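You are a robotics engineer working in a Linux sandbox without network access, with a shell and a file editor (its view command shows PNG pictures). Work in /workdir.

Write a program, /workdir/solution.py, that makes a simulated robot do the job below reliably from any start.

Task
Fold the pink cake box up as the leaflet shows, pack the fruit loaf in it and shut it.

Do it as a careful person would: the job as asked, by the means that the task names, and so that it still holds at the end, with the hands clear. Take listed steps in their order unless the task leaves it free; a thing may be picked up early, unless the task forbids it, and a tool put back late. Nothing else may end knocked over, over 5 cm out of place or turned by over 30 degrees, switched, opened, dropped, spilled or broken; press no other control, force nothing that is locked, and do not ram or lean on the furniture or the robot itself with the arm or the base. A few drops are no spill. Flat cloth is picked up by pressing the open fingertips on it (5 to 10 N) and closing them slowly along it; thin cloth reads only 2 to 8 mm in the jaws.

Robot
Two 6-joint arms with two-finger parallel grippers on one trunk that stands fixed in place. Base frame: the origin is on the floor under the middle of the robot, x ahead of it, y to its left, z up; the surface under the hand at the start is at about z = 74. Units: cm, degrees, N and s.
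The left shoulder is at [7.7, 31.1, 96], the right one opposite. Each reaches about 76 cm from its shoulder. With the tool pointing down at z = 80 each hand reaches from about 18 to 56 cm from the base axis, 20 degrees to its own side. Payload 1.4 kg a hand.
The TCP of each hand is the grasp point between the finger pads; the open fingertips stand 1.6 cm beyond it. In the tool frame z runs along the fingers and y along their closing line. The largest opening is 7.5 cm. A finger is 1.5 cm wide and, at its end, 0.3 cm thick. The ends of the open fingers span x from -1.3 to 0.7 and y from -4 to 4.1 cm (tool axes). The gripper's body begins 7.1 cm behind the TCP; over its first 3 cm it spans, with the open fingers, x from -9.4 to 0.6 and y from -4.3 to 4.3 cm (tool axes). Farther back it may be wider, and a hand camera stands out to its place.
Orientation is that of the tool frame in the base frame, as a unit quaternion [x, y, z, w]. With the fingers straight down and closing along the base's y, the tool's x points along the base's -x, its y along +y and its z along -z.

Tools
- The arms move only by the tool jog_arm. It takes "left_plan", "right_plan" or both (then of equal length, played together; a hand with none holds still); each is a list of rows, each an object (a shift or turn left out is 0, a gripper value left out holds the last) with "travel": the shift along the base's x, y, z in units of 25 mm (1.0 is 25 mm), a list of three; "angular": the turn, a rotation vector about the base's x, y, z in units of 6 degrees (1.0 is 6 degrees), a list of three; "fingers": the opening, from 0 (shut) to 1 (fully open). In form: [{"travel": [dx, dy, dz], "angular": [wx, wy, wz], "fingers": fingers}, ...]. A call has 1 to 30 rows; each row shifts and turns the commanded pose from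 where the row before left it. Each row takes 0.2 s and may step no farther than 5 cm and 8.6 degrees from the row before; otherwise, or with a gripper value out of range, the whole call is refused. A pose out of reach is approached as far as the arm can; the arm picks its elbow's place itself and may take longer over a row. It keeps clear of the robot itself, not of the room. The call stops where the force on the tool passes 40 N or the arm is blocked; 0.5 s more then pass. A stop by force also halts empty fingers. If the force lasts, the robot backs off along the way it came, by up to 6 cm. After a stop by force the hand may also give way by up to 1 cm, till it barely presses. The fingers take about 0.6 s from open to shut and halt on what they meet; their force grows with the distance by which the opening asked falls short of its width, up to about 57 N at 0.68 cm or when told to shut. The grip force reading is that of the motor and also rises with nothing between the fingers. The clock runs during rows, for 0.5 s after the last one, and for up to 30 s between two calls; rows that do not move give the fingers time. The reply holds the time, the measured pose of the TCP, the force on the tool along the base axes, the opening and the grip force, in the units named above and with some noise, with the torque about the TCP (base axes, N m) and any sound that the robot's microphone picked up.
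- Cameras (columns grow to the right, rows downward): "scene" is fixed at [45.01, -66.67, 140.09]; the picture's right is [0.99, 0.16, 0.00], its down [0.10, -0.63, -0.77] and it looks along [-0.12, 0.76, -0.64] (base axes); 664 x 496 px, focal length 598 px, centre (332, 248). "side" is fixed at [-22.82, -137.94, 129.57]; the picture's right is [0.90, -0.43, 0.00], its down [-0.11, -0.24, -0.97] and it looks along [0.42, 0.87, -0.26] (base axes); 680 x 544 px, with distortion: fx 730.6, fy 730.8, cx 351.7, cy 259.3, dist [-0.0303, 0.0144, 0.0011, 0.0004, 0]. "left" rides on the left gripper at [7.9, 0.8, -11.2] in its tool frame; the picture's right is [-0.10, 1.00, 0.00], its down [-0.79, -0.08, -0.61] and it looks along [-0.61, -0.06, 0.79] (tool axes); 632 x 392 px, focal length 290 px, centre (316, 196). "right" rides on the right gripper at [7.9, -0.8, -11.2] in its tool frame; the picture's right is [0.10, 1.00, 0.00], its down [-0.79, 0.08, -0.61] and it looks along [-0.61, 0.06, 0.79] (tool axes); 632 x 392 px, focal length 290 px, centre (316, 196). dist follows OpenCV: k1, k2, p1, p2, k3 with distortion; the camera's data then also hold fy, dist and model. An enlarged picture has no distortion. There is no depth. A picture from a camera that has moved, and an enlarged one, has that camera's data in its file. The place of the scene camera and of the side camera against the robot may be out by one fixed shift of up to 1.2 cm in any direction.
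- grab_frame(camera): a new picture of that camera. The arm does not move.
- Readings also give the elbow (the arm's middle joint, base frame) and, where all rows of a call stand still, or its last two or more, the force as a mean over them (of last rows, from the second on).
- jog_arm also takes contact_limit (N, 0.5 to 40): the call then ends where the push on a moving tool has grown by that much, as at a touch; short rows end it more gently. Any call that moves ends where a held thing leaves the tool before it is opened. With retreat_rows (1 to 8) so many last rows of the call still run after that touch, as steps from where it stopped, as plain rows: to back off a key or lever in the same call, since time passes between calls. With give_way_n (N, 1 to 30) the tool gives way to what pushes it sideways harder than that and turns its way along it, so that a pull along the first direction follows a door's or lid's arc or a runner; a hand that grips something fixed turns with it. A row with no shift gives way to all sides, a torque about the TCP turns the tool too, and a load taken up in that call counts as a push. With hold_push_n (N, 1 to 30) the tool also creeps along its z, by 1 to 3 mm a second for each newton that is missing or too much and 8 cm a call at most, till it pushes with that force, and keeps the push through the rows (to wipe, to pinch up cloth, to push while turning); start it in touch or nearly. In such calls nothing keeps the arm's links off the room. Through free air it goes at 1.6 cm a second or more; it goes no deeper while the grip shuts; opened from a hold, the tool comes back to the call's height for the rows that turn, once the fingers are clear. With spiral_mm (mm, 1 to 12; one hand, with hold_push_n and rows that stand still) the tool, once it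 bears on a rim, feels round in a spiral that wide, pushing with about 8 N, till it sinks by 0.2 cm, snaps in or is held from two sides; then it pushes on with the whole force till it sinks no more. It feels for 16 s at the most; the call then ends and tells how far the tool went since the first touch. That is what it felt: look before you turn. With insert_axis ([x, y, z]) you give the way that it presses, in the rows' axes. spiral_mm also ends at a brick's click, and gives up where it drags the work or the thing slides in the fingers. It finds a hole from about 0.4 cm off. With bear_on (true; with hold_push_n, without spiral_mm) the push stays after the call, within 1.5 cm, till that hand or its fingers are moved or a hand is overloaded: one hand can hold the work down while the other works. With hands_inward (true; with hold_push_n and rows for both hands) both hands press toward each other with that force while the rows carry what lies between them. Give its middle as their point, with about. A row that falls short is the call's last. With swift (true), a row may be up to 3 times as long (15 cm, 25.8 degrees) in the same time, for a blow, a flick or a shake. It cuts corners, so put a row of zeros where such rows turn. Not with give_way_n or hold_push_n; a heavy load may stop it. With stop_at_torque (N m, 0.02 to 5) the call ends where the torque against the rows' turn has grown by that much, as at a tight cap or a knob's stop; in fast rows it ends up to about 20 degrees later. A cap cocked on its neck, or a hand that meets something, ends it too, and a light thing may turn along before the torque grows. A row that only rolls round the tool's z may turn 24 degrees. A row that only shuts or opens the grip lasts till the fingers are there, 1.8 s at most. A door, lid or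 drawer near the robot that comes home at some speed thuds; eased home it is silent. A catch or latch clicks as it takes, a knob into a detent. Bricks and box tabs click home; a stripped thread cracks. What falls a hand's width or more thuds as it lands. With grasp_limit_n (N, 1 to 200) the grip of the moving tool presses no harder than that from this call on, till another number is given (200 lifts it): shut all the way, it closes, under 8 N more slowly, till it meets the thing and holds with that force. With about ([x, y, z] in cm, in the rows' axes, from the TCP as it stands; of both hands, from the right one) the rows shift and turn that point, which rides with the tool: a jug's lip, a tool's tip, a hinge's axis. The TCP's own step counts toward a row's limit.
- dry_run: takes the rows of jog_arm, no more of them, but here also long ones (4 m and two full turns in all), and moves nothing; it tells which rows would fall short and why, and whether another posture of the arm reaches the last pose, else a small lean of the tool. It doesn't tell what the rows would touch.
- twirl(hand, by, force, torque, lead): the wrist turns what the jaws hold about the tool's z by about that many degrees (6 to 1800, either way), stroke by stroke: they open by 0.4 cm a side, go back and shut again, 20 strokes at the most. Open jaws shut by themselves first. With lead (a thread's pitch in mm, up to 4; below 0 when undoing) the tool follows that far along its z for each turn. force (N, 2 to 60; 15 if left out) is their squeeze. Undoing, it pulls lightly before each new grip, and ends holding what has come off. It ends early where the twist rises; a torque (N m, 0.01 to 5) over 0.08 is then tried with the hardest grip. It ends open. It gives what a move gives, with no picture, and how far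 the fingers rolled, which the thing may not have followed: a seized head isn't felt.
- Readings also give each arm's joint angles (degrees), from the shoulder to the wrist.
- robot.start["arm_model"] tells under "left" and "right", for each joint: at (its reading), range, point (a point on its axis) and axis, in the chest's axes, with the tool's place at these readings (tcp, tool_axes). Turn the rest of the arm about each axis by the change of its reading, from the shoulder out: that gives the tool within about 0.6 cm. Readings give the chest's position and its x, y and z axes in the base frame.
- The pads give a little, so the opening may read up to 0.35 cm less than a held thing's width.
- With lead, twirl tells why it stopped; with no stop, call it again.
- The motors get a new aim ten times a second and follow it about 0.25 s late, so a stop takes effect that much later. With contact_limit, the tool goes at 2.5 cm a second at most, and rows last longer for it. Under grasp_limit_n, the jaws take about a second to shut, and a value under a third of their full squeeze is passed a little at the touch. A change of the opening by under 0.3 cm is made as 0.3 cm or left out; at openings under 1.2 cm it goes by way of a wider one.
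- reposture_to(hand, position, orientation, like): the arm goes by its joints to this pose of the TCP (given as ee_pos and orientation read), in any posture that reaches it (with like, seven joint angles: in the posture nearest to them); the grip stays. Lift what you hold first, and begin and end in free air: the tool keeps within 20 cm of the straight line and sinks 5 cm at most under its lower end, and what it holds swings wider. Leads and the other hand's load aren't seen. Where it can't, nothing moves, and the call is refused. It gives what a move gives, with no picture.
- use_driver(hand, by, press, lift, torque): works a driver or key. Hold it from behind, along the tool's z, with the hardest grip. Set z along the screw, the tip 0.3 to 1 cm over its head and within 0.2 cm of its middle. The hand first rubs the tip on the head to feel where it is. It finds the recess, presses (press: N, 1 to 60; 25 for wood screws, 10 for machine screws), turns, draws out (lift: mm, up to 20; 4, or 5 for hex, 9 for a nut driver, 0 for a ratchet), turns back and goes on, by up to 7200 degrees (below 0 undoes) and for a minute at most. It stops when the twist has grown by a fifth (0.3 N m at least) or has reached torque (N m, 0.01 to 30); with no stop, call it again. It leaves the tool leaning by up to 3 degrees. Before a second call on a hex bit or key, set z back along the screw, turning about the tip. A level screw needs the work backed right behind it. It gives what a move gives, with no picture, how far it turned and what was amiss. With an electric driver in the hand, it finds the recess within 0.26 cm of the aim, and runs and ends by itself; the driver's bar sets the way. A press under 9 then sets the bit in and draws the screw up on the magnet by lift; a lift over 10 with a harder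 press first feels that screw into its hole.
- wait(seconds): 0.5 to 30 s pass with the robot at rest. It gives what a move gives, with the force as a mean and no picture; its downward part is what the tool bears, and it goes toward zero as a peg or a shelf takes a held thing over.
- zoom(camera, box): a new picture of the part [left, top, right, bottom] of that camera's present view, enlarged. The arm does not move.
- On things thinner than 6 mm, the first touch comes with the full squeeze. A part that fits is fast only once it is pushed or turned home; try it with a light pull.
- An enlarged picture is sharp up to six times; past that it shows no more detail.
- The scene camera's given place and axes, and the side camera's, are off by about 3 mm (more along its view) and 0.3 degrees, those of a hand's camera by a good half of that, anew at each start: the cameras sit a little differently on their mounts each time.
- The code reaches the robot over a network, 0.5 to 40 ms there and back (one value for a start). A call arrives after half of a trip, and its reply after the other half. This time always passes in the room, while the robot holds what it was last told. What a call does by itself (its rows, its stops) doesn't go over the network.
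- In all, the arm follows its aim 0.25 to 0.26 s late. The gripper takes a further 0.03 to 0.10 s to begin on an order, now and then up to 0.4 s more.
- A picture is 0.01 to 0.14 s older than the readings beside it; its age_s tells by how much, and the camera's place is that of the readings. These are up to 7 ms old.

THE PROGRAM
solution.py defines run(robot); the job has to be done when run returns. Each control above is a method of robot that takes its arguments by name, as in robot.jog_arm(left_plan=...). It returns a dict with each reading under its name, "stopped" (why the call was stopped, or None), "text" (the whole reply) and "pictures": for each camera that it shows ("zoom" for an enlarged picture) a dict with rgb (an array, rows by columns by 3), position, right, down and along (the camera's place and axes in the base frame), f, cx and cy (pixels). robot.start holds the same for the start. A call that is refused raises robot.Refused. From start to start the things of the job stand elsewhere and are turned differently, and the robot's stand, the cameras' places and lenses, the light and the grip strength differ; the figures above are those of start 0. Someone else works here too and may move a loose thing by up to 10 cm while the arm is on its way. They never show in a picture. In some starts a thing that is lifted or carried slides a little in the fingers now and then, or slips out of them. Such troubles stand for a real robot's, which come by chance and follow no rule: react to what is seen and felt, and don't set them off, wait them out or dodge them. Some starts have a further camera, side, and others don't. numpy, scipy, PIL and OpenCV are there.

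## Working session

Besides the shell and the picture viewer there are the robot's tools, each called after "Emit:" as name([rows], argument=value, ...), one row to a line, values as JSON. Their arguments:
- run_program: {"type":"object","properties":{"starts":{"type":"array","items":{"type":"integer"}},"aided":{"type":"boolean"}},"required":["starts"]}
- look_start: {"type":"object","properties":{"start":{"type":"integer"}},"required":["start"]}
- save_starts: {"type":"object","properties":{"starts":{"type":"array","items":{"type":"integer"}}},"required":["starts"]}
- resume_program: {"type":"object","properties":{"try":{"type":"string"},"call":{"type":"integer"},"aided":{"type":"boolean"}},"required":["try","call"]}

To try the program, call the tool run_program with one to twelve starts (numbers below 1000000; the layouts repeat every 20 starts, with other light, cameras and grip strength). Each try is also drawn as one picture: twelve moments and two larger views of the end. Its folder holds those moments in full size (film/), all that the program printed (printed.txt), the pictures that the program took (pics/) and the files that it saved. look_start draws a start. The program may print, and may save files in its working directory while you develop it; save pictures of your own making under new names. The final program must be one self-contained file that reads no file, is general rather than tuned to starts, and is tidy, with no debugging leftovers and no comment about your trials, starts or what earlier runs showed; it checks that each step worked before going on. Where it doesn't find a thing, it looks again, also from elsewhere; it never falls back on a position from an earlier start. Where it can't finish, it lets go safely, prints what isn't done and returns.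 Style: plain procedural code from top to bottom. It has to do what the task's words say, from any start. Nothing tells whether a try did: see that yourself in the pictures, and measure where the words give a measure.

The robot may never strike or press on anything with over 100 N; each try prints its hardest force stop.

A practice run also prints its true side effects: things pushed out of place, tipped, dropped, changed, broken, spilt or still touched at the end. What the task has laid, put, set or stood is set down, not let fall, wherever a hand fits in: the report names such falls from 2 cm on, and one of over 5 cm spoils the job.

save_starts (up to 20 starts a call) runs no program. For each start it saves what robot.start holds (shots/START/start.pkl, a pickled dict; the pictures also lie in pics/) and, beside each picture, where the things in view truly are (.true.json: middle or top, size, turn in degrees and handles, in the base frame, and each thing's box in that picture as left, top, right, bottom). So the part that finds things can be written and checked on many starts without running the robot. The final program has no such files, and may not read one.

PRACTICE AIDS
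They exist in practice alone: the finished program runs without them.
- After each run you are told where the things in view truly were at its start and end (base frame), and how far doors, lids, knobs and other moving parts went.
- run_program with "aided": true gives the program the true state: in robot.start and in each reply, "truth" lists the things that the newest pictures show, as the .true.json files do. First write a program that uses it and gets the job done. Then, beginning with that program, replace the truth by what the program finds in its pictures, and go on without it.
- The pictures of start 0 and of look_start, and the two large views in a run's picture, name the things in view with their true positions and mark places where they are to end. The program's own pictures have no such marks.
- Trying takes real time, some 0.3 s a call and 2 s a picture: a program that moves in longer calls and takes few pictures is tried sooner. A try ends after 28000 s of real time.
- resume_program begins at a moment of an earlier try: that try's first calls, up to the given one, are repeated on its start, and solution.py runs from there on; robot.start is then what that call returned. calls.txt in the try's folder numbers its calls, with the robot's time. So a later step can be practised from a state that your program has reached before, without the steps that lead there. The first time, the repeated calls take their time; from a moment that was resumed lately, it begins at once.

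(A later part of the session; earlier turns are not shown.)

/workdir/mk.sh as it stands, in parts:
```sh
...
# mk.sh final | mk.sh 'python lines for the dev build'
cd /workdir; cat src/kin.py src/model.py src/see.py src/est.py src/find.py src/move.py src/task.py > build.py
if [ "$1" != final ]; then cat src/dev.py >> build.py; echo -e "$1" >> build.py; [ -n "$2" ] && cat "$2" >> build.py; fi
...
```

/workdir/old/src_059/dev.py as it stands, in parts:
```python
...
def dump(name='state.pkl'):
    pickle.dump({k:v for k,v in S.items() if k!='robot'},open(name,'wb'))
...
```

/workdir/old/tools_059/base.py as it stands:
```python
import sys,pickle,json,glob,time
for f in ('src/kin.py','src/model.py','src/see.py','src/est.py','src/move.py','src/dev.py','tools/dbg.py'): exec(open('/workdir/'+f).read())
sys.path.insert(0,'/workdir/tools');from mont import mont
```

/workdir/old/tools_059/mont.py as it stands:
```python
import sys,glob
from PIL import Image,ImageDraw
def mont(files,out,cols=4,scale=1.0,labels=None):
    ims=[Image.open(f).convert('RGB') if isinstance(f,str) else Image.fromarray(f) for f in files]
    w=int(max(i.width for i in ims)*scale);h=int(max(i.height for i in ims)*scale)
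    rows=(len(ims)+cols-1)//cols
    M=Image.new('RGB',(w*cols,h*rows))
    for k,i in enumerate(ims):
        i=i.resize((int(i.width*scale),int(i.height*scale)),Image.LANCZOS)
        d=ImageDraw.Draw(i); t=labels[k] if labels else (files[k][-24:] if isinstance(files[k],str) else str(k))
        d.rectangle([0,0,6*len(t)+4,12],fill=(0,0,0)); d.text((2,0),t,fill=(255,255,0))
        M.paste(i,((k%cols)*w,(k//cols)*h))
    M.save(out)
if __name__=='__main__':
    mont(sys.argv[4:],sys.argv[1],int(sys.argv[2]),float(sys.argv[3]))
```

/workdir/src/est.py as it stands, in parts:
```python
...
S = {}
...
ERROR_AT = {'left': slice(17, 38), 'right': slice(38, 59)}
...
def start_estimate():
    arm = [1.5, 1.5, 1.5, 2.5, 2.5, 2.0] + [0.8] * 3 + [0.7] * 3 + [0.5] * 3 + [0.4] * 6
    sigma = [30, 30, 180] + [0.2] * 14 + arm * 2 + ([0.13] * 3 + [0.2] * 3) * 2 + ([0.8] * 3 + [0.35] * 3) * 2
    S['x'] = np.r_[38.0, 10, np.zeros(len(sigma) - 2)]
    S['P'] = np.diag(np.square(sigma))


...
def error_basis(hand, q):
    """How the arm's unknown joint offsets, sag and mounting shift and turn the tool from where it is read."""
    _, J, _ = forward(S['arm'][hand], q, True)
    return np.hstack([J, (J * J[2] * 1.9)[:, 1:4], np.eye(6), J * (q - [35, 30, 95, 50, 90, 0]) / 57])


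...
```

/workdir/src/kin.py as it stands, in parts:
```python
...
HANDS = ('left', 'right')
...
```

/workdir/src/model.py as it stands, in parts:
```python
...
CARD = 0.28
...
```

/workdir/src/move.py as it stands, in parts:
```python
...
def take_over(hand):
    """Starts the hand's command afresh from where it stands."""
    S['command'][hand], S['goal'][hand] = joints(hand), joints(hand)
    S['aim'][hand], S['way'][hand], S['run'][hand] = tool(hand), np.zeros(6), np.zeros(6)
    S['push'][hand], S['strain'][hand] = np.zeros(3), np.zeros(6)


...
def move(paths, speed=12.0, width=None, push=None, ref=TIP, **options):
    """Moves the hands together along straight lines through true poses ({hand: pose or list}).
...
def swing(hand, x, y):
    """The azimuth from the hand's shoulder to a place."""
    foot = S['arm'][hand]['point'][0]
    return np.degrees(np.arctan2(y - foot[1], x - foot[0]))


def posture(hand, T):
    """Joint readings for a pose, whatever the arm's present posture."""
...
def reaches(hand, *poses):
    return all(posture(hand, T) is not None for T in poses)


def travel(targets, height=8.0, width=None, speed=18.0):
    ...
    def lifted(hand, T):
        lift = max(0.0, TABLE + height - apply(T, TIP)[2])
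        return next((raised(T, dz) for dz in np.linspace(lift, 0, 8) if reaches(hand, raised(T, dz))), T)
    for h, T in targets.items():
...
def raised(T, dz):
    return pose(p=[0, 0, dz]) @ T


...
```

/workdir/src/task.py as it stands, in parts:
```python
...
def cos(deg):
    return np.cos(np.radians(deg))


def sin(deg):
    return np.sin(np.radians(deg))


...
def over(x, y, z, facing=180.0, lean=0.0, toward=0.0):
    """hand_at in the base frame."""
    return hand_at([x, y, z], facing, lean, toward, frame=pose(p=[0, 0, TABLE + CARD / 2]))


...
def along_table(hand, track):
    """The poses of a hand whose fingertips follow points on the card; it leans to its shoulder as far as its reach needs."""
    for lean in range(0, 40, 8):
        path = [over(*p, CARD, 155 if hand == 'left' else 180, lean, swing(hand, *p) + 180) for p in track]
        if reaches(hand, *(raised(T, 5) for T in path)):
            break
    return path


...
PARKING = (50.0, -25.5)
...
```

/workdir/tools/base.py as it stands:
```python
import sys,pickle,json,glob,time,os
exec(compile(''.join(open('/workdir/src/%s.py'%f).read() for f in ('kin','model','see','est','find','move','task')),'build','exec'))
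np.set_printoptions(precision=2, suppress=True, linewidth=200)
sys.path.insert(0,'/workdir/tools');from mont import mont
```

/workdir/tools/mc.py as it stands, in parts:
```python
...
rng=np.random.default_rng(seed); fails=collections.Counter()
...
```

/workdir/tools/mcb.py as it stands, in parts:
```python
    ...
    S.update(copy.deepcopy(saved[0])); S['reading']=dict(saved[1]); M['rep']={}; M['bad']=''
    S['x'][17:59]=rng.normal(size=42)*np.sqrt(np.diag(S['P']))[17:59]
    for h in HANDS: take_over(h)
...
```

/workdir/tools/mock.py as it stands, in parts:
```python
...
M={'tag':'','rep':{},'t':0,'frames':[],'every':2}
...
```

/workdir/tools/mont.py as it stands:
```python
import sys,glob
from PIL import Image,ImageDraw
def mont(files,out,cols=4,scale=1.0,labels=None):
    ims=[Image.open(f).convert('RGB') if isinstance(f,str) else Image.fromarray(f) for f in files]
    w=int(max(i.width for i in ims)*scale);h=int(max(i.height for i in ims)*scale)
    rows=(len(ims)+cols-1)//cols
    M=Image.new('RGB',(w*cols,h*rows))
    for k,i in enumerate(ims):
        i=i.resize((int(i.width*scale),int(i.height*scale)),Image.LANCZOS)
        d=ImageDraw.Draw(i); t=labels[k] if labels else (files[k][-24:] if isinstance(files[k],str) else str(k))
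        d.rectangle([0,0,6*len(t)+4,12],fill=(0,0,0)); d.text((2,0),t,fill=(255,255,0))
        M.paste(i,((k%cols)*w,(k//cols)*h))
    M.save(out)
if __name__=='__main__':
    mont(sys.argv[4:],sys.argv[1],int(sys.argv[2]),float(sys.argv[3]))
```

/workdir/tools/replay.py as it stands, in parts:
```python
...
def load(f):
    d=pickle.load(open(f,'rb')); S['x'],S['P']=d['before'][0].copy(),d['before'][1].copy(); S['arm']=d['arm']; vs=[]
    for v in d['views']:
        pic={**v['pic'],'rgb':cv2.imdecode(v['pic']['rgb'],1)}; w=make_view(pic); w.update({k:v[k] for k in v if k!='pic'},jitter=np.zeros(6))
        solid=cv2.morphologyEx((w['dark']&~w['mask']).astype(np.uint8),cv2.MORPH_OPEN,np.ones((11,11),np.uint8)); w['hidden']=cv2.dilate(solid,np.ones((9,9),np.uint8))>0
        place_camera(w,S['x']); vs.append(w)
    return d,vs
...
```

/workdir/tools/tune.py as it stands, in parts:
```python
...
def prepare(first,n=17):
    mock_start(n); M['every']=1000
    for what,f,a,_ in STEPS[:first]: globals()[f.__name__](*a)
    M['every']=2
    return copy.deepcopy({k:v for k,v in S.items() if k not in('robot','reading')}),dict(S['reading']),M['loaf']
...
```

```bash
cd /workdir && python3 - <<'EOF'
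s=open('src/task.py').read()
a='''    """The poses of a hand whose fingertips follow points on the card; it leans to its shoulder as far as its reach needs."""
    for lean in range(0, 40, 8):
        path = [over(*p, CARD, 155 if hand == 'left' else 180, lean, swing(hand, *p) + 180) for p in track]
'''
b='''    """The poses of a hand whose fingertips follow points on the card. It leans to its shoulder as far as its reach needs,
    and far out the left hand turns its body away from the leaflet."""
    facings = np.interp(track[:, 0], [34, 41], [180, 155 if hand == 'left' else 180])
    for lean in range(0, 40, 8):
        path = [over(*p, CARD, facing, lean, swing(hand, *p) + 180) for p, facing in zip(track, facings)]
'''
assert a in s
open('src/task.py','w').write(s.replace(a,b))
s=open('src/move.py').read()
a="if reaches(hand, raised(T, dz))), T)"
assert a in s
open('src/move.py','w').write(s.replace(a,"if reaches(hand, raised(T, dz + 0.3))), T)"))
EOF
(timeout 550 python3 tools/mcb.py 120 0 > /tmp/a.txt 2>&1 &) ; timeout 550 python3 tools/mcb.py 120 1 wide > /tmp/b.txt 2>&1; sleep 5; cat /tmp/a.txt | cut -c1-260; echo; cat /tmp/b.txt | cut -c1-260
```

```text
5   drag:961 arms 3.2 lwrist/wrist; drag:962 arms 3.2 lwrist/wrist; drag:962 Carms 3.3 lwrist/wrist; drag:968 arms 3.2 lwrist/wrist; drag:968 Carms 3.8 lwrist/wrist; drag:969 arms 3.6 lwrist/wrist; drag:969 Carms 3.7 lwrist/wrist; find_box:121 arms 3.4 lwrist/
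13   drag:968 Cped -1.2 r; (41, 23, 28) (41, 11, 40) (39, 8, 39) (37, -2, 6) (36, -4, -25) (33, -2, -69)
14   drag:968 Cped -0.9 r; (36, 16, -2) (36, 8, -2) (36, -1, -48) (34, -1, -90) (39, -1, -90)
62   drag:968 Cped -1.2 r; (42, 16, -52) (39, 8, -46) (35, -1, -88) (38, 0, -91)
74   drag:968 Cped -1.7 r; drag:969 Cped -0.8 r; (36, 16, -2) (40, 5, -7) (34, -3, -54) (35, -1, -85) (38, -1, -92)
101   drag:968 Cped -1.2 r; (25, 17, -28) (32, 6, -36) (38, 1, -42) (32, 1, -87) (37, -1, -86) (39, 0, -93)
107   drag:961 arms 3.5 lwrist/wrist; drag:961 hands 2.6 rail/rail; drag:962 hands 2.6 rail/rail; drag:962 arms 3.4 lwrist/wrist; drag:962 Chands 2.7 rail/rail; drag:962 Carms 3.5 lwrist/wrist; drag:968 hands 2.6 rail/rail; drag:968 arms 3.4 lwrist/wrist; drag
fails 0 of 120 drags [ 0  5 17 31 35 26  5  0  1]

1   drag:962 ped 0.5 l; drag:968 ped 0.5 l; (22, 12, 104) (35, 5, 107) (36, 6, 138) (37, 5, 168) (37, 4, 199) (36, 4, 234)
40   drag:968 arms 3.3 lwrist/wrist; drag:968 Chands 2.6 rail/rail; drag:968 Carms 3.1 lwrist/wrist; drag:969 arms 3.3 lwrist/wrist; drag:969 Chands 2.9 rail/rail; drag:969 Carms 3.3 lwrist/wrist; find_box:121 arms 3.3 lwrist/wrist; (47, 9, -184) (38, 3, -186)
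56   drag:961 hands 2.6 rail/rail; drag:962 hands 2.8 rail/rail; drag:968 hands 2.8 rail/rail; drag:968 Cped -1.1 r; (30, 25, -45) (45, -1, -54) (38, -2, -65) (39, -1, -87)
67   drag:968 ped 0.1 r; drag:968 Cped -2.7 r; drag:969 ped 0.1 r; drag:969 Cped -2.1 r; (51, 2, -5) (42, 3, 0) (36, 0, -48) (34, -1, -86) (38, -1, -90)
79   drag:968 Cped -0.5 l; (33, 25, -133) (39, 2, -145) (36, 2, -108) (39, 0, -87)
87   drag:968 hands 2.4 rail/rail; drag:968 arms 3.5 lwrist/wrist; drag:969 hands 2.4 rail/rail; find_box:121 hands 2.5 rail/rail; drag:961 hands 2.7 rail/rail; drag:962 hands 2.6 rail/rail; drag:962 Chands 2.7 rail/rail; drag:968 hands 2.1 rail/rail; drag:968
89   drag:968 Cped -2.7 r; drag:969 Cped -1.6 r; (46, 6, -5) (42, 3, -8) (34, -2, -62) (38, 0, -98) (39, 0, -90)
97   drag:968 ped 0.3 r; drag:968 Cped -2.8 r; drag:969 ped 0.3 r; drag:969 Cped -1.9 r; (46, 0, -48) (33, -1, -95) (39, -1, -91)
102   drag:968 hands 1.0 rail/rail; drag:968 arms 1.3 lwrist/wrist; drag:968 Chands 2.4 rail/rail; drag:968 Carms 1.8 rwrist/hand; drag:969 hands 1.0 rail/rail; drag:969 arms 1.3 lwrist/wrist; drag:969 Chands 2.0 rail/rail; drag:969 Carms 2.7 lwrist/wrist; fin
109   drag:968 Cped -1.1 r; (39, 2, 339) (38, 1, 316) (33, -1, 266) (39, 0, 271)
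110   drag:968 Cped -0.7 r; drag:968 Cped -0.9 r; (36, 11, -283) (38, 3, -284) (40, -3, -341) (38, -3, -366) (35, -3, -410) (34, -2, -449)
fails 0 of 120 drags [ 0  0  9 31 23 26 20  9  2]
```

```bash
cd /workdir && ls runs/095_start21 | head -30; ls runs/*/cp_3.pkl | wc -l; sed -n 1,60p src/est.py
```

```text
calls.txt
cp_0.pkl
cp_1.pkl
cp_10.pkl
cp_11.pkl
cp_12.pkl
cp_13.pkl
cp_14.pkl
cp_15.pkl
cp_2.pkl
cp_3.pkl
cp_4.pkl
cp_5.pkl
cp_6.pkl
cp_7.pkl
cp_8.pkl
cp_9.pkl
film.png
l001.pkl
l010.pkl
l014.pkl
l018.pkl
l022.pkl
l026.pkl
l030.pkl
l034.pkl
l036.pkl
l038.pkl
l040.pkl
l042.pkl
56


# ---------------------------------------------------------------- one estimate of box, creases, arm errors and cameras

# The program's state. S['x'] is the estimate: the box's (x, y, yaw), then the parts named below; S['P'] is its covariance.
S = {}
ANGLE_AT = {n: 3 + i for i, n in enumerate(CREASES)}
ERROR_AT = {'left': slice(17, 38), 'right': slice(38, 59)}
CAMERA_AT = {'left': slice(59, 65), 'right': slice(65, 71), 'scene': slice(71, 77), 'side': slice(77, 83)}
TIP_CORNERS = np.array([[0.62, -3.91, 1.55], [0.62, 3.91, 1.55]])


def start_estimate():
    arm = [1.5, 1.5, 1.5, 2.5, 2.5, 2.0] + [0.8] * 3 + [0.7] * 3 + [0.5] * 3 + [0.4] * 6
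    sigma = [30, 30, 180] + [0.2] * 14 + arm * 2 + ([0.13] * 3 + [0.2] * 3) * 2 + ([0.8] * 3 + [0.35] * 3) * 2
    S['x'] = np.r_[38.0, 10, np.zeros(len(sigma) - 2)]
    S['P'] = np.diag(np.square(sigma))


def loosen(box=(0, 0), **creases):
    """Lets the estimate allow for what a push may have done: the box by (cm, degrees), creases by degrees."""
    d = np.zeros(len(S['x']))
    d[:3] = box[0], box[0], box[1]
    for name, s in creases.items():
        d[ANGLE_AT[name]] = s
    S['P'] = S['P'] + np.diag(d ** 2)


def expect(spread, **creases):
    """Sets the creases to the angles that they should have now."""
    for name, a in creases.items():
        i = ANGLE_AT[name]
        S['x'][i] = a
        S['P'][i, :] = S['P'][:, i] = 0
        S['P'][i, i] = spread ** 2


def box(x=None):
    return box_frame(*(S['x'] if x is None else x)[:3])


def frames(x=None):
    x = S['x'] if x is None else x
    return panel_frames(box(x), dict(zip(CREASES, x[3:17])))


def angle(name):
    return S['x'][ANGLE_AT[name]]


def error_basis(hand, q):
    """How the arm's unknown joint offsets, sag and mounting shift and turn the tool from where it is read."""
    _, J, _ = forward(S['arm'][hand], q, True)
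    return np.hstack([J, (J * J[2] * 1.9)[:, 1:4], np.eye(6), J * (q - [35, 30, 95, 50, 90, 0]) / 57])


def nudged(T, e):
    return pose(Rot.from_rotvec(e[3:], degrees=True).as_matrix() @ T[:3, :3], T[:3, 3] + e[:3])
```

```bash
cd /workdir && cat src/dev.py
```

```text
# ---- dev overlay (never part of the final program)
import pickle, time, sys, os, traceback, contextlib
np.set_printoptions(precision=2, suppress=True, linewidth=200)
NAMES={'front wall':'front','wall top':'top','inner wall':'inner','back wall':'back','lid':'lid','lid flap':'flap','right side':'sideR','left side':'sideL','right lid wing':'wingR','left lid wing':'wingL','right front ear':'fearR','left front ear':'fearL','right back ear':'bearR','left back ear':'bearL'}
DEV={'n':0,'depth':0,'last':{},'box':None,'loaf':None,'truth':{},'snap':(),'views':[],'stop':99,'resume':None,'retry':True,'keep':True}
def things(): return DEV['truth']
def true_angles(): return {NAMES[n[14:]]:t['now'] for n,t in things().items() if n[14:] in NAMES and 'now' in t}
def true_box():
    t=things().get('pink cake box'); return t and np.array([*t['centre'][:2],t['yaw']])
def true_loaf():
    t=things().get('fruit loaf'); return t and np.array([*t['centre'][:2],t['yaw'],t['centre'][2]-TABLE])
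def say(tag,*hands):
    r=S['reading']; a=true_angles()
    s='%s #%d t%.0f '%(tag,S['robot'].n,r['clock'])+' '.join('%s %.0f'%(k,v) for k,v in sorted(a.items()) if abs(v-DEV['last'].get(k,0))>1.5)
    DEV['last'].update({k:v for k,v in a.items() if abs(v-DEV['last'].get(k,0))>1.5})
    if 'lock_front' in tag: s+=' <%.1f %.1f %.1f>'%(a['front'],a['top'],a['inner'])
    if DEV.get('fine'):
        t=things()['pink cake box']; e=(np.array(t['centre'])-box()[:3,3])@box()[:3,:3]
        s=s[:s.index(' t',len(tag))]+' <%.0f %.0f %.0f> e %s tilt %s'%(a['back'],a['lid'],a['flap'],e.round(2),t.get('tilt'))
    for key,now in () if DEV.get('fine') else (('box',true_box()),('loaf',true_loaf())):
        if now is not None and (DEV[key] is None or np.abs((now-DEV[key])*([1,1,0.3,1][:len(now)])).max()>0.25):
            DEV[key]=now; s+=' | %s %s'%(key,now.round(1))
    t=things().get('pink cake box')
    if t and t.get('tilt',0)>3: s+=' tilt %.0f'%t['tilt']
    for h in hands:
        A=S['aim'][h];T=tool(h)
        s+=' | %s tip %s off %s F %s w %.2f'%(h[0],tip(h).round(1),((apply(T,TIP)-apply(A,TIP))@box()[:3,:3]).round(1),(np.array(r[h+'_force'])@box()[:3,:3]).round(0),r[h+'_width'])
    print(re.sub(r'\[ ','[',re.sub(r' +',' ',s)))
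def draw(view,x,scale=1):
    im=cv2.resize(view['pic']['rgb'],None,fx=scale,fy=scale,interpolation=cv2.INTER_CUBIC)
    hid=cv2.resize(view['hidden'].astype(np.uint8),im.shape[1::-1])>0
    im[hid,2]=np.minimum(im[hid,2].astype(int)+50,255)
    R,t,ok=match_outline(view,frames(x),3)
    for r,o in zip(R,ok):
        cv2.circle(im,tuple(np.round(((r[4:6]+0.5)*scale-0.5)*4).astype(int)),5,(0,255,0) if o else (0,80,255),-1,cv2.LINE_AA,2)
    return im
def keep(tag,v,overlay=False):
    DEV['n']+=1
    cv2.imwrite('s%03d_%s.jpg'%(DEV['n'],tag),(draw(v,S['x']) if overlay else v['pic']['rgb'])[:,:,::-1])
def snap(tag,*names,radius=15):
    for n in names: keep(tag+'_'+n,_grab(n,box()[:3,3]+[0,0,3],radius))
def state(): return {k:v for k,v in S.items() if k!='robot'}
class Counted:
    def __init__(s,robot): s._r=robot; s.n=0; s.start=robot.start; s.Refused=robot.Refused; s.take(robot.start)
    def take(s,r): DEV['truth'].update({t['name']:t for t in r.get('truth',[])})
    def __getattr__(s,k):
        f=getattr(s._r,k)
        def g(**kw):
            s.n+=1
            r=f(**kw); s.take(r)
            for l in r['text'].split('\n'):
                if k in('jog_arm','wait') and not l.startswith(('head pan','left_','right_','clock','chest','left joints','right joints','truth','[','{',' ')): print('  NOTE',s.n,l[:160])
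            return r
        return g
def where(depth=2):
    f=sys._getframe(depth)
    while f.f_code.co_name in ('attempt','<listcomp>','<genexpr>','<dictcomp>'): f=f.f_back
    return '%s:%d'%(f.f_code.co_name,f.f_lineno)
def traced(f,hands):
    def g(*a,**k):
        DEV['depth']+=1
        try: return f(*a,**k)
        finally:
            DEV['depth']-=1
            if not DEV['depth']: say(' %s %s'%(f.__name__[0],where()),*hands(a,k))
    return g
move=traced(move,lambda a,k:a[0]); travel=traced(travel,lambda a,k:()); grip=traced(grip,lambda a,k:[h for h in k if h in HANDS]); wait=traced(wait,lambda a,k:()); settle=traced(settle,lambda a,k:a)
_grab,_look,_locate,_see_loaf,_attempt=grab,look,locate_box,see_loaf,attempt
def grab(*a,**k):
    v=_grab(*a,**k); DEV['views'].append(v); return v
def report(tag,views,before,extra):
    b=true_box(); t=true_angles(); e=S['x'][:3]-b if b is not None else np.zeros(3); e[2]=wrap(e[2])
    print('LOOK %d %s #%d agree %s err %s '%(DEV['n']+1,tag,S['robot'].n,' '.join('%d/%d'%tally([v],S['x']) for v in views),e.round(1))+' '.join('%s %.0f/%.0f'%(k,angle(k),v) for k,v in sorted(t.items()) if abs(angle(k)-v)>3.5),'cpu %.1f'%(time.process_time()-DEV['t0']))
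    if DEV['keep']:
        pickle.dump({'tag':tag,'before':before,'extra':extra,'truth':(b,t),'arm':S['arm'],'views':[{**{k:v[k] for k in ('name','read','basis') if k in v},'pic':{**v['pic'],'rgb':cv2.imencode('.jpg',v['pic']['rgb'],[1,95,cv2.IMWRITE_JPEG_SAMPLING_FACTOR,cv2.IMWRITE_JPEG_SAMPLING_FACTOR_444])[1]}} for v in views]},open('l%03d.pkl'%(DEV['n']+1),'wb'))
    for v in views: keep(tag.split(':')[0]+'_'+v['name'],v,True)
def look(*a,**k):
    DEV['views']=[]; before=S['x'].copy(),S['P'].copy(); DEV['t0']=time.process_time(); tag=where()
    try: return _look(*a,**k)
    finally: report(tag,DEV['views'],before,k)
def locate_box(views,**k):
    before=S['x'].copy(),S['P'].copy(); DEV['t0']=time.process_time()
    ok=_locate(views,**k); report('locate:%s'%ok,views,before,k or None); return ok
def see_loaf(view,*a):
    s=_see_loaf(view,*a); t=true_loaf()
    print('LOAF',DEV['n']+1,view['name'],s and np.round(s,1),'err',s and t is not None and np.round([s[0]-t[0],s[1]-t[1],(s[2]-t[2]+90)%180-90],1)); keep('loaf_'+view['name'],view)
    return s
def attempt(action,*a,**k):
    trouble=_attempt(action,*a,**k)
    if trouble:
        print('TROUBLE',action.__name__,a if action.__name__ not in('move','grip') else '',trouble,'#%d'%S['robot'].n)
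        if not DEV['retry']: snap('trouble',*[n for n in S['robot'].start['pictures'] if n!='scene']); raise SystemExit
    return trouble
def checkpoint(name):
    pickle.dump((state(),S['robot'].n,S['robot'].start,{k:DEV[k] for k in ('truth','last')}),open('cp_%s.pkl'%name,'wb'))
def restore(robot,path):
    s,robot.n,robot.start,d=pickle.load(open(path,'rb')); S.update(s); DEV.update(d); S['robot']=robot
def main(robot):
    first=0
    if DEV['resume']:
        path,first=glob_one(robot.start); restore(robot,path)
    else:
        start_estimate(); start_motion(robot)
    for k,(what,*step) in enumerate(STEPS):
        if k<first: continue
        if k>=DEV['stop']: checkpoint(k); print('STOP %d #%d t%.0f'%(k,robot.n,S['reading']['clock'])); break
        checkpoint(k); print('STEP %d %s #%d t%.0f'%(k,what,robot.n,S['reading']['clock']))
        trouble=do_step(*step)
        if trouble:
            clear_hands(); print('GAVE UP',what,trouble); break
    else: print('FINISHED')
    print('END',' '.join('%s %.0f'%kv for kv in sorted(true_angles().items())),'box',true_box(),'loaf',true_loaf(),'t%.0f'%S['reading']['clock'])
def glob_one(start):
    import glob
    best=None
    for log in [f for n in np.atleast_1d(DEV['resume']) for f in glob.glob('/workdir/runs/%03d_*/log.txt'%n)]:
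        for m in re.finditer(r'^(?:STEP|STOP) (\d+) .*?t(\d+)$',open(log).read(),re.M):
            if abs(int(m[2])-start['clock'])<6:
                path=log.replace('log.txt','cp_%s.pkl'%m[1]); r=pickle.load(open(path,'rb'))[0]['reading']
                d=sum(np.abs(np.array(r[h+'_ee_pos'])-start[h+'_ee_pos']).sum() for h in HANDS)+0.001*abs(r['clock']-start['clock'])
                if best is None or d<best[0]: best=d,path,int(m[1])
    print('RESUME',best)
    return best[1:]
def run(robot):
    with open('log.txt','w',buffering=1) as f, contextlib.redirect_stdout(f):
        try: main(Counted(robot))
        except SystemExit: pass
        except Exception: print(traceback.format_exc()[-1200:])
```

```bash
cd /workdir && python3 - <<'EOF'
exec(open('/workdir/tools/base.py').read())
out=[]
for f in sorted(glob.glob('runs/09[45]*/cp_15.pkl'))+sorted(glob.glob('runs/08[1]*/cp_15.pkl'))+sorted(glob.glob('runs/078*/cp_10.pkl')):
    s=pickle.load(open(f,'rb'))[0]; S.update(s)
    row=[]
    for h,y in (('left',9),('right',-9)):
        q=posture(h,over(38,y,0.3)); e=error_basis(h,q)@S['x'][ERROR_AT[h]]
        row+=[e[:3].round(1),e[3:].round(1)]
    print(f[5:16],*row,S['arm']['left']['point'][0].round(1)); out.append(S['x'][17:59].copy())
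pickle.dump(out,open('tools/errs.pkl','wb'))
start_estimate(); rng=np.random.default_rng(0); E=[]
for i in range(200):
    x=rng.normal(size=21)*np.sqrt(np.diag(S['P']))[17:38]; q=posture('left',over(38,9,0.3)); E.append(error_basis('left',q)@x)
print('prior sd',np.std(E,0))
EOF
```

```text
094_start11 [0.7 0.2 0. ] [-1.9  0.6  6.7] [ 0.4  1.2 -0.1] [ 3.2 -5.6  3. ] [ 6.  30.  91.9]
094_start16 [-0.3  0.7 -0.1] [0.3 1.8 0.1] [-0.5  0.4 -0. ] [ 1.1 -1.9 -4.2] [ 6.  30.  91.9]
094_start17 [ 0.8  0.7 -0.2] [ 3.  -2.2 -3.7] [ 0.   1.5 -0.1] [ 2.3 -2.9 -6. ] [ 6.  30.  91.9]
094_start18 [-0.   0.7 -0.2] [ 1.7  1.6 -0.9] [-0.1 -0.   0.1] [ 1.3 -0.3 -4.8] [ 6.  30.  91.9]
094_start19 [ 0.4  0.2 -0. ] [-1.2  0.4  3.6] [ 0.2  0.5 -0. ] [ 3.5 -0.4 -0.3] [ 6.  30.  91.9]
094_start4/ [-0.2 -0.7 -0.1] [ 0.4 -1.3  1.6] [-0.3 -1.1 -0. ] [-0.4  1.9 -0. ] [ 6.  30.  91.9]
094_start6/ [-0.6  1.  -0.4] [0.5 4.9 2.7] [-0.4 -1.   0. ] [-1.2  3.8  0.2] [ 6.  30.  91.9]
095_start21 [ 0.2  0.5 -0.1] [ 1.3  0.6 -2.3] [ 0.1  0.3 -0. ] [ 1.1 -1.6 -0.1] [ 6.  30.  91.9]
095_start22 [ 0.6 -0.4 -0.2] [-0.8 -4.2 -3. ] [0.7 0.4 0. ] [-1.8 -2.5 -1.2] [ 6.  30.  91.9]
095_start23 [ 0.1  0.6 -0.2] [ 3.2 -0.8  0.9] [0.1 0.1 0.1] [-1.6 -0.6 -1.8] [ 6.  30.  91.9]
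095_start25 [-0.4 -0.4  0. ] [-3.5 -0.1 -3.6] [-0.1 -0.2  0.1] [-1.1 -1.2 -0.8] [ 6.  30.  91.9]
095_start27 [ 0.   0.  -0.1] [-0.8 -1.   0.2] [-0.   0.5 -0. ] [ 2.5 -1.4 -1.2] [ 6.  30.  91.9]
095_start28 [-0.1 -0.8 -0.4] [-4.3 -2.6  1.6] [ 0.2 -0.1  0. ] [-2.5 -1.4  2.7] [ 6.  30.  91.9]
095_start29 [-0.6  0.6 -0. ] [-0.4  3.4 -4.5] [-0.2 -0.9  0. ] [-1.5  1.7  0.6] [ 6.  30.  91.9]
095_start30 [-0.1 -0.  -0. ] [0.  0.  1.2] [ 0.2 -0.8 -0.1] [-2.3  1.6 -1.3] [ 6.  30.  91.9]
095_start32 [ 0.1  1.7 -0.2] [2.6 4.9 1.1] [-0.2 -0.1  0.1] [ 0.5  0.7 -2.4] [ 6.  30.  91.9]
095_start33 [-0.5  1.  -0.2] [0.5 1.8 1. ] [-0.5  0.3  0. ] [-0.1 -0.3 -0.2] [ 6.  30.  91.9]
095_start34 [ 0.1  0.1 -0.2] [1.1 0.3 0.9] [-0.3 -0.  -0.1] [ 1.2 -1.4  2.9] [ 6.  30.  91.9]
095_start35 [-0.6  0.2 -0.1] [1.3 1.2 0.4] [-0.6 -0.4  0. ] [-0.2 -0.1 -2.3] [ 6.  30.  91.9]
081_start10 [-0.6 -0.1 -0. ] [0.  0.  1.5] [-0.4 -0.8  0. ] [-2.1  1.3 -1.1] [ 6.  30.  91.9]
081_start11 [0.7 0.2 0. ] [-1.9  0.7  6.7] [ 0.4  1.3 -0.1] [ 3.2 -5.6  3. ] [ 6.  30.  91.9]
081_start13 [-0.7  0.6 -0.2] [0.5 2.1 1.1] [-0.7 -0.1  0.1] [-0.2 -0.2 -0.1] [ 6.  30.  91.9]
081_start14 [ 0.5 -0.4 -0.1] [1.3 0.4 0.7] [ 0.3 -0.5 -0. ] [ 1.1 -1.3  3.3] [ 6.  30.  91.9]
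081_start15 [ 0.  -0.1 -0. ] [1.2 1.  0.4] [-0.1 -0.6 -0. ] [-0.5 -0.1 -2.3] [ 6.  30.  91.9]
081_start9/ [-0.6  1.1  0. ] [-0.3  3.2 -4.4] [-0.4 -0.3  0.1] [-1.5  1.7  0.5] [ 6.  30.  91.9]
078_start0/ [ 0.   0.3 -0. ] [-0.1  0.3 -2. ] [-0.2  0.8 -0.2] [ 1.6 -4.1 -2.5] [ 6.  30.  91.9]
078_start3/ [ 0.5 -0.  -0.1] [ 3.1 -1.   0.6] [ 0.3 -0.6  0. ] [-1.5 -0.7 -2. ] [ 6.  30.  91.9]
078_start4/ [ 0.1 -0.2 -0. ] [ 0.5 -1.3  1.5] [ 0.1 -0.7 -0.1] [-0.3  1.9 -0. ] [ 6.  30.  91.9]
078_start6/ [-0.6  1.2 -0.4] [0.7 5.  2.7] [-0.4 -0.9  0.1] [-1.2  3.8  0.3] [ 6.  30.  91.9]
078_start7/ [-0.  -0.   0.1] [-1.  -1.1  0.5] [-0.1  0.4 -0. ] [ 2.3 -1.3 -0.9] [ 6.  30.  91.9]
078_start8/ [-0.2 -1.1 -0.1] [-4.4 -2.7  1.7] [ 0.3 -0.4 -0.2] [-2.6 -1.4  2.9] [ 6.  30.  91.9]
prior sd [1.83 1.5  1.38 2.63 3.41 2.5 ]
```

```bash
cd /workdir && sed -i "s|S\['x'\]\[17:59\]=rng.normal(size=42)\*np.sqrt(np.diag(S\['P'\]))\[17:59\]|S['x'][17:59]=real_errors(rng)|" tools/mcb.py tools/mc.py && cat >> tools/tune.py <<'EOF'
ERRS=np.array(pickle.load(open('/workdir/tools/errs.pkl','rb')))
def real_errors(rng,scale=1.15):
    return np.concatenate([ERRS[rng.integers(len(ERRS)),21*k:21*k+21]*rng.choice([-1,1])*scale for k in (0,1)])
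EOF
(timeout 570 python3 tools/mcb.py 120 2 > /tmp/a.txt 2>&1 &) ; timeout 570 python3 tools/mcb.py 120 3 wide > /tmp/b.txt 2>&1; sleep 5; cat /tmp/a.txt | cut -c1-260; echo; cat /tmp/b.txt | cut -c1-260
```

```text
33   drag:968 Cped -0.9 r; (41, 23, 28) (38, 9, 30) (34, -2, -18) (35, -2, -50) (34, -1, -96) (36, -1, -98)
54   drag:968 Cped -1.2 r; (36, 16, -2) (40, 5, 15) (35, -3, -41) (34, -1, -91) (38, -1, -89)
81   drag:968 Cped -0.9 r; (25, 17, -28) (35, 0, -40) (35, 0, -68) (37, -1, -81) (39, -1, -89)
96   drag:968 Cped -1.6 r; (29, 17, -23) (38, 8, -33) (36, 3, -70) (38, 0, -82) (39, -1, -88)
fails 0 of 120 drags [ 0  5 22 27 44 18  3  1]

22   drag:968 Cped -1.3 r; drag:969 Cped -1.5 r; (42, 13, -16) (40, 7, -22) (35, 0, -54) (35, 0, -89) (38, 0, -92)
32   drag:968 Cped -0.8 r; (29, 18, -27) (37, 6, -32) (35, 3, -60) (39, -1, -87)
41   drag:962 ped -0.4 l; drag:962 Cped -0.7 l; drag:968 ped -0.4 l; (19, 12, 47) (31, 4, 48) (39, -2, -14) (35, -1, -62) (38, -1, -79) (39, -1, -88)
54   drag:968 Cped -0.8 r; drag:968 Cped -0.8 r; (38, 23, 15) (42, -1, 11) (38, 0, -13) (34, -2, -58) (38, 0, -89)
80   drag:968 Cped -2.3 l; drag:969 Cped -1.4 l; (44, 2, -158) (40, 1, -122) (40, 0, -100) (39, 0, -92)
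81   drag:962 ped -0.8 l; drag:962 Cped -1.9 l; drag:968 ped -0.8 l; drag:968 Cped -0.7 l; (19, 19, 116) (29, 6, 111) (35, 3, 122) (38, 5, 180) (37, 4, 206) (36, 3, 239)
83   drag:968 Cped -1.5 r; drag:969 Cped -0.7 r; (31, 26, -38) (38, 7, -34) (32, -4, -84) (40, -2, -94) (39, -1, -93)
84   drag:968 Cped -1.7 r; (52, 23, 20) (42, 8, 35) (36, -2, -10) (35, -2, -38) (35, -1, -84) (39, -1, -94)
fails 0 of 120 drags [ 0  0  9 28 34 23 16  9  0  1]
```

```bash
cd /workdir && cat > tools/mcl.py <<'EOF'
# loaf places: reach for park and pack
exec(open('/workdir/tools/tune.py').read())
def check(*a,**k): pass
rng=np.random.default_rng(0)
L=[]
for n in range(20):
    T={t['name']:t for f in glob.glob('/workdir/shots/%d/pics/*.true.json'%n) for t in json.load(open(f))['things']}
    L.append((*T['fruit loaf']['centre'][:2],T['fruit loaf']['yaw']))
print(np.round(L).astype(int).tolist())
for first,f in ((1,park_loaf),(14,pack_loaf)):
    saved=prepare(first); M['every']=10**6; bad=0
    for i in range(150):
        S.update(copy.deepcopy(saved[0])); S['reading']=dict(saved[1]); S['x'][17:59]=real_errors(rng)
        for h in HANDS: take_over(h)
        a=rng.uniform(0,6.28); p=np.array(L[i%20] if first==1 else (*PARKING,180))+[*(rng.uniform(3,10)*np.array([np.cos(a),np.sin(a)])),rng.normal()*25]
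        M['loaf']=tuple(p)
        try: f()
        except Failed as e: print(first,p.round(0),e); bad+=1
    print(first,'bad',bad)
EOF
(timeout 570 python3 tools/mc.py 3 16 100 5 > /tmp/a.txt 2>&1 &) ; timeout 570 python3 tools/mcl.py > /tmp/b.txt 2>&1; sleep 100; cat /tmp/a.txt | cut -c1-260; echo; cat /tmp/b.txt | cut -c1-400; pgrep -f mc.py
```

```text
[[42, -23, -143], [30, -8, -37], [34, -3, -133], [33, -8, 124], [47, -13, -115], [52, -9, -76], [39, -6, -116], [43, -12, 178], [30, -27, 171], [42, -29, -64], [39, -9, -171], [37, -12, -129], [36, -22, -139], [42, -4, -97], [32, -8, 22], [35, -16, -110], [35, -8, -3], [40, -22, -105], [41, -5, 126], [35, -3, 161]]
1 bad 0
14 bad 0
4486
4489
```

```bash
cd /workdir && sleep 120; cat /tmp/a.txt; pgrep -f mc.py; ls runs/100_start106 runs/100_start106/pics | head -30; ls runs/100_start106/pics | wc -l
```

```text
2 (5, 'fold_front_ear:1136', 'left')
runs/100_start106:
calls.txt
film
film.png
pics
printed.txt
solution.py

runs/100_start106/pics:
000_left.json
000_left.png
000_right.json
000_right.png
000_scene.json
000_scene.png
000_side.json
000_side.png
001_scene.json
001_scene.png
002_right.json
002_right.png
003_side.json
003_side.png
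011_right.json
011_right.png
025_right.json
025_right.png
039_scene.json
039_scene.png
040_right.json
166
```

```bash
cd /workdir && cat src/kin.py src/model.py src/see.py src/est.py src/find.py src/move.py src/task.py | sed -n 1134,1137p; for s in 100 101 103 104 105 106 107 108 109; do ls runs/100_start$s/pics/*_right.png | tail -16 | tr '\n' ' ' | sed 's|runs/100_start[0-9]*/pics/||g'; echo; done
```

```text
    ready_for_sides()
    first = max(now, next((a for a in range(30, 70, 3) if reaches(hand, at(a - 3, 8, 0), at(a - 3, 3.4, a))), 70))
    travel({holder: spot(7), hand: at(first, 7.5, now)}, 8, width={holder: 0, hand: 7.5})
    look('left', 'right')
399_right.png 407_right.png 412_right.png 430_right.png 435_right.png 443_right.png 458_right.png 469_right.png 473_right.png 479_right.png 481_right.png 483_right.png 485_right.png 487_right.png 489_right.png 507_right.png 
376_right.png 384_right.png 389_right.png 407_right.png 412_right.png 418_right.png 435_right.png 446_right.png 450_right.png 456_right.png 458_right.png 460_right.png 462_right.png 464_right.png 466_right.png 489_right.png 
354_right.png 361_right.png 366_right.png 384_right.png 390_right.png 396_right.png 413_right.png 424_right.png 428_right.png 434_right.png 436_right.png 438_right.png 440_right.png 443_right.png 445_right.png 464_right.png 
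379_right.png 386_right.png 391_right.png 409_right.png 414_right.png 422_right.png 439_right.png 450_right.png 454_right.png 460_right.png 462_right.png 464_right.png 466_right.png 468_right.png 471_right.png 489_right.png 
374_right.png 382_right.png 387_right.png 405_right.png 410_right.png 417_right.png 434_right.png 445_right.png 449_right.png 455_right.png 457_right.png 459_right.png 461_right.png 463_right.png 466_right.png 485_right.png 
351_right.png 357_right.png 362_right.png 380_right.png 385_right.png 393_right.png 410_right.png 420_right.png 424_right.png 430_right.png 432_right.png 435_right.png 437_right.png 439_right.png 441_right.png 475_right.png 
337_right.png 344_right.png 350_right.png 368_right.png 373_right.png 381_right.png 398_right.png 408_right.png 412_right.png 418_right.png 421_right.png 423_right.png 425_right.png 427_right.png 429_right.png 449_right.png 
394_right.png 402_right.png 407_right.png 425_right.png 430_right.png 438_right.png 455_right.png 466_right.png 470_right.png 476_right.png 478_right.png 480_right.png 482_right.png 484_right.png 486_right.png 508_right.png 
383_right.png 391_right.png 396_right.png 414_right.png 419_right.png 427_right.png 442_right.png 453_right.png 457_right.png 463_right.png 465_right.png 467_right.png 469_right.png 471_right.png 473_right.png 494_right.png 
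```

```bash
cd /workdir && python3 tools/mont.py v/a.png 4 0.55 runs/100_start101/pics/435_right.png runs/100_start101/pics/489_right.png runs/100_start103/pics/413_right.png runs/100_start103/pics/464_right.png runs/100_start106/pics/410_right.png runs/100_start106/pics/475_right.png runs/100_start106/pics/474_left.png runs/100_start101/pics/488_left.png; tail -32 runs/100_start106/calls.txt | tr '\n' ';'
```

```text
400 683.5 s jog_arm;401 684.6 s jog_arm;402 685.5 s jog_arm;403 686.5 s jog_arm;404 687.4 s jog_arm;405 688.5 s jog_arm;406 689.5 s jog_arm;407 690.4 s jog_arm;408 691.3 s jog_arm;409 692.3 s jog_arm;410 693.2 s jog_arm;411 694.1 s jog_arm;412 697.4 s jog_arm;413 698.1 s jog_arm;414 699.6 s jog_arm;415 700.8 s jog_arm;416 701.9 s jog_arm;417 703.3 s jog_arm;418 704.6 s jog_arm;419 705.4 s reposture_to;420 706.5 s jog_arm;421 707.6 s jog_arm;422 709.0 s jog_arm;423 710.3 s jog_arm;424 711.0 s reposture_to;425 712.2 s jog_arm;426 714.5 s jog_arm;427 715.9 s jog_arm;428 715.9 s grab_frame;429 715.9 s grab_frame;430 716.0 s grab_frame;431 716.0 s grab_frame;Traceback (most recent call last):
  File "/workdir/tools/mont.py", line 15, in <module>
    mont(sys.argv[4:],sys.argv[1],int(sys.argv[2]),float(sys.argv[3]))
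    ~~~~^^^^^^^^^^^^^^^^^^^^^^^^^^^^^^^^^^^^^^^^^^^^^^^^^^^^^^^^^^^^^^
  File "/workdir/tools/mont.py", line 4, in mont
    ims=[Image.open(f).convert('RGB') if isinstance(f,str) else Image.fromarray(f) for f in files]
         ~~~~~~~~~~^^^
    fp = builtins.open(filename, "rb")
FileNotFoundError: [Errno 2] No such file or directory: 'runs/100_start106/pics/474_left.png'
```

View /workdir/v/a.png

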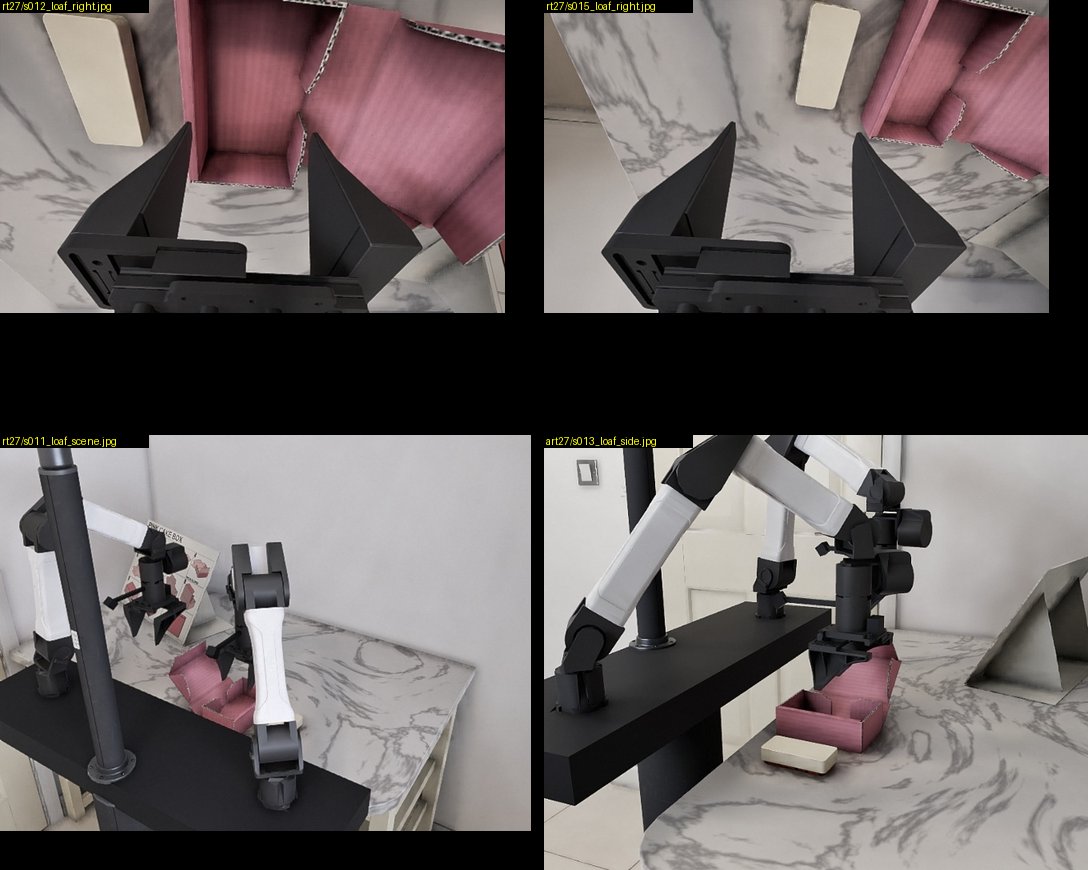

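```bash
cd /workdir && ls runs/100_start106/pics/*.png | tail -16 | sed 's|.*/||' | tr '\n' ' '; ls runs/100_start106/film; cat runs/100_start106/printed.txt; grep -c reposture runs/100_start1*/calls.txt; sed -n 378,400p runs/100_start106/calls.txt | tr '\n' ';'; python3 tools/mont.py v/a.png 3 0.6 runs/100_start101/pics/435_right.png runs/100_start103/pics/413_right.png runs/100_start106/pics/410_right.png runs/100_start101/pics/489_right.png runs/100_start103/pics/464_right.png runs/100_start106/pics/441_right.png $(ls runs/100_start106/pics/*.png | tail -4)
```

```text
393_right.png 410_right.png 419_left.png 420_right.png 423_left.png 424_right.png 430_right.png 432_right.png 435_right.png 437_right.png 439_right.png 441_right.png 474_scene.png 475_right.png 476_left.png 477_side.png 00_0s.png
01_33s.png
02_55s.png
03_87s.png
04_121s.png
05_186s.png
06_240s.png
07_334s.png
08_418s.png
09_590s.png
10_674s.png
11_716s.png
The box is folded, packed and shut.
runs/100_start100/calls.txt:0
runs/100_start101/calls.txt:0
runs/100_start102/calls.txt:10
runs/100_start103/calls.txt:0
runs/100_start104/calls.txt:0
runs/100_start105/calls.txt:2
runs/100_start106/calls.txt:2
runs/100_start107/calls.txt:0
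runs/100_start108/calls.txt:2
runs/100_start109/calls.txt:0
378 661.1 s jog_arm;379 661.1 s grab_frame;380 661.2 s grab_frame;381 662.2 s jog_arm;382 665.4 s jog_arm;383 666.9 s jog_arm;384 668.6 s jog_arm;385 670.7 s jog_arm;386 670.8 s grab_frame;387 672.4 s jog_arm;388 672.4 s grab_frame;389 674.0 s jog_arm;390 674.0 s grab_frame;391 675.9 s jog_arm;392 675.9 s grab_frame;393 677.5 s jog_arm;394 677.5 s grab_frame;395 679.1 s jog_arm;396 679.1 s grab_frame;397 680.7 s jog_arm;398 681.6 s jog_arm;399 682.5 s jog_arm;400 683.5 s jog_arm;
```

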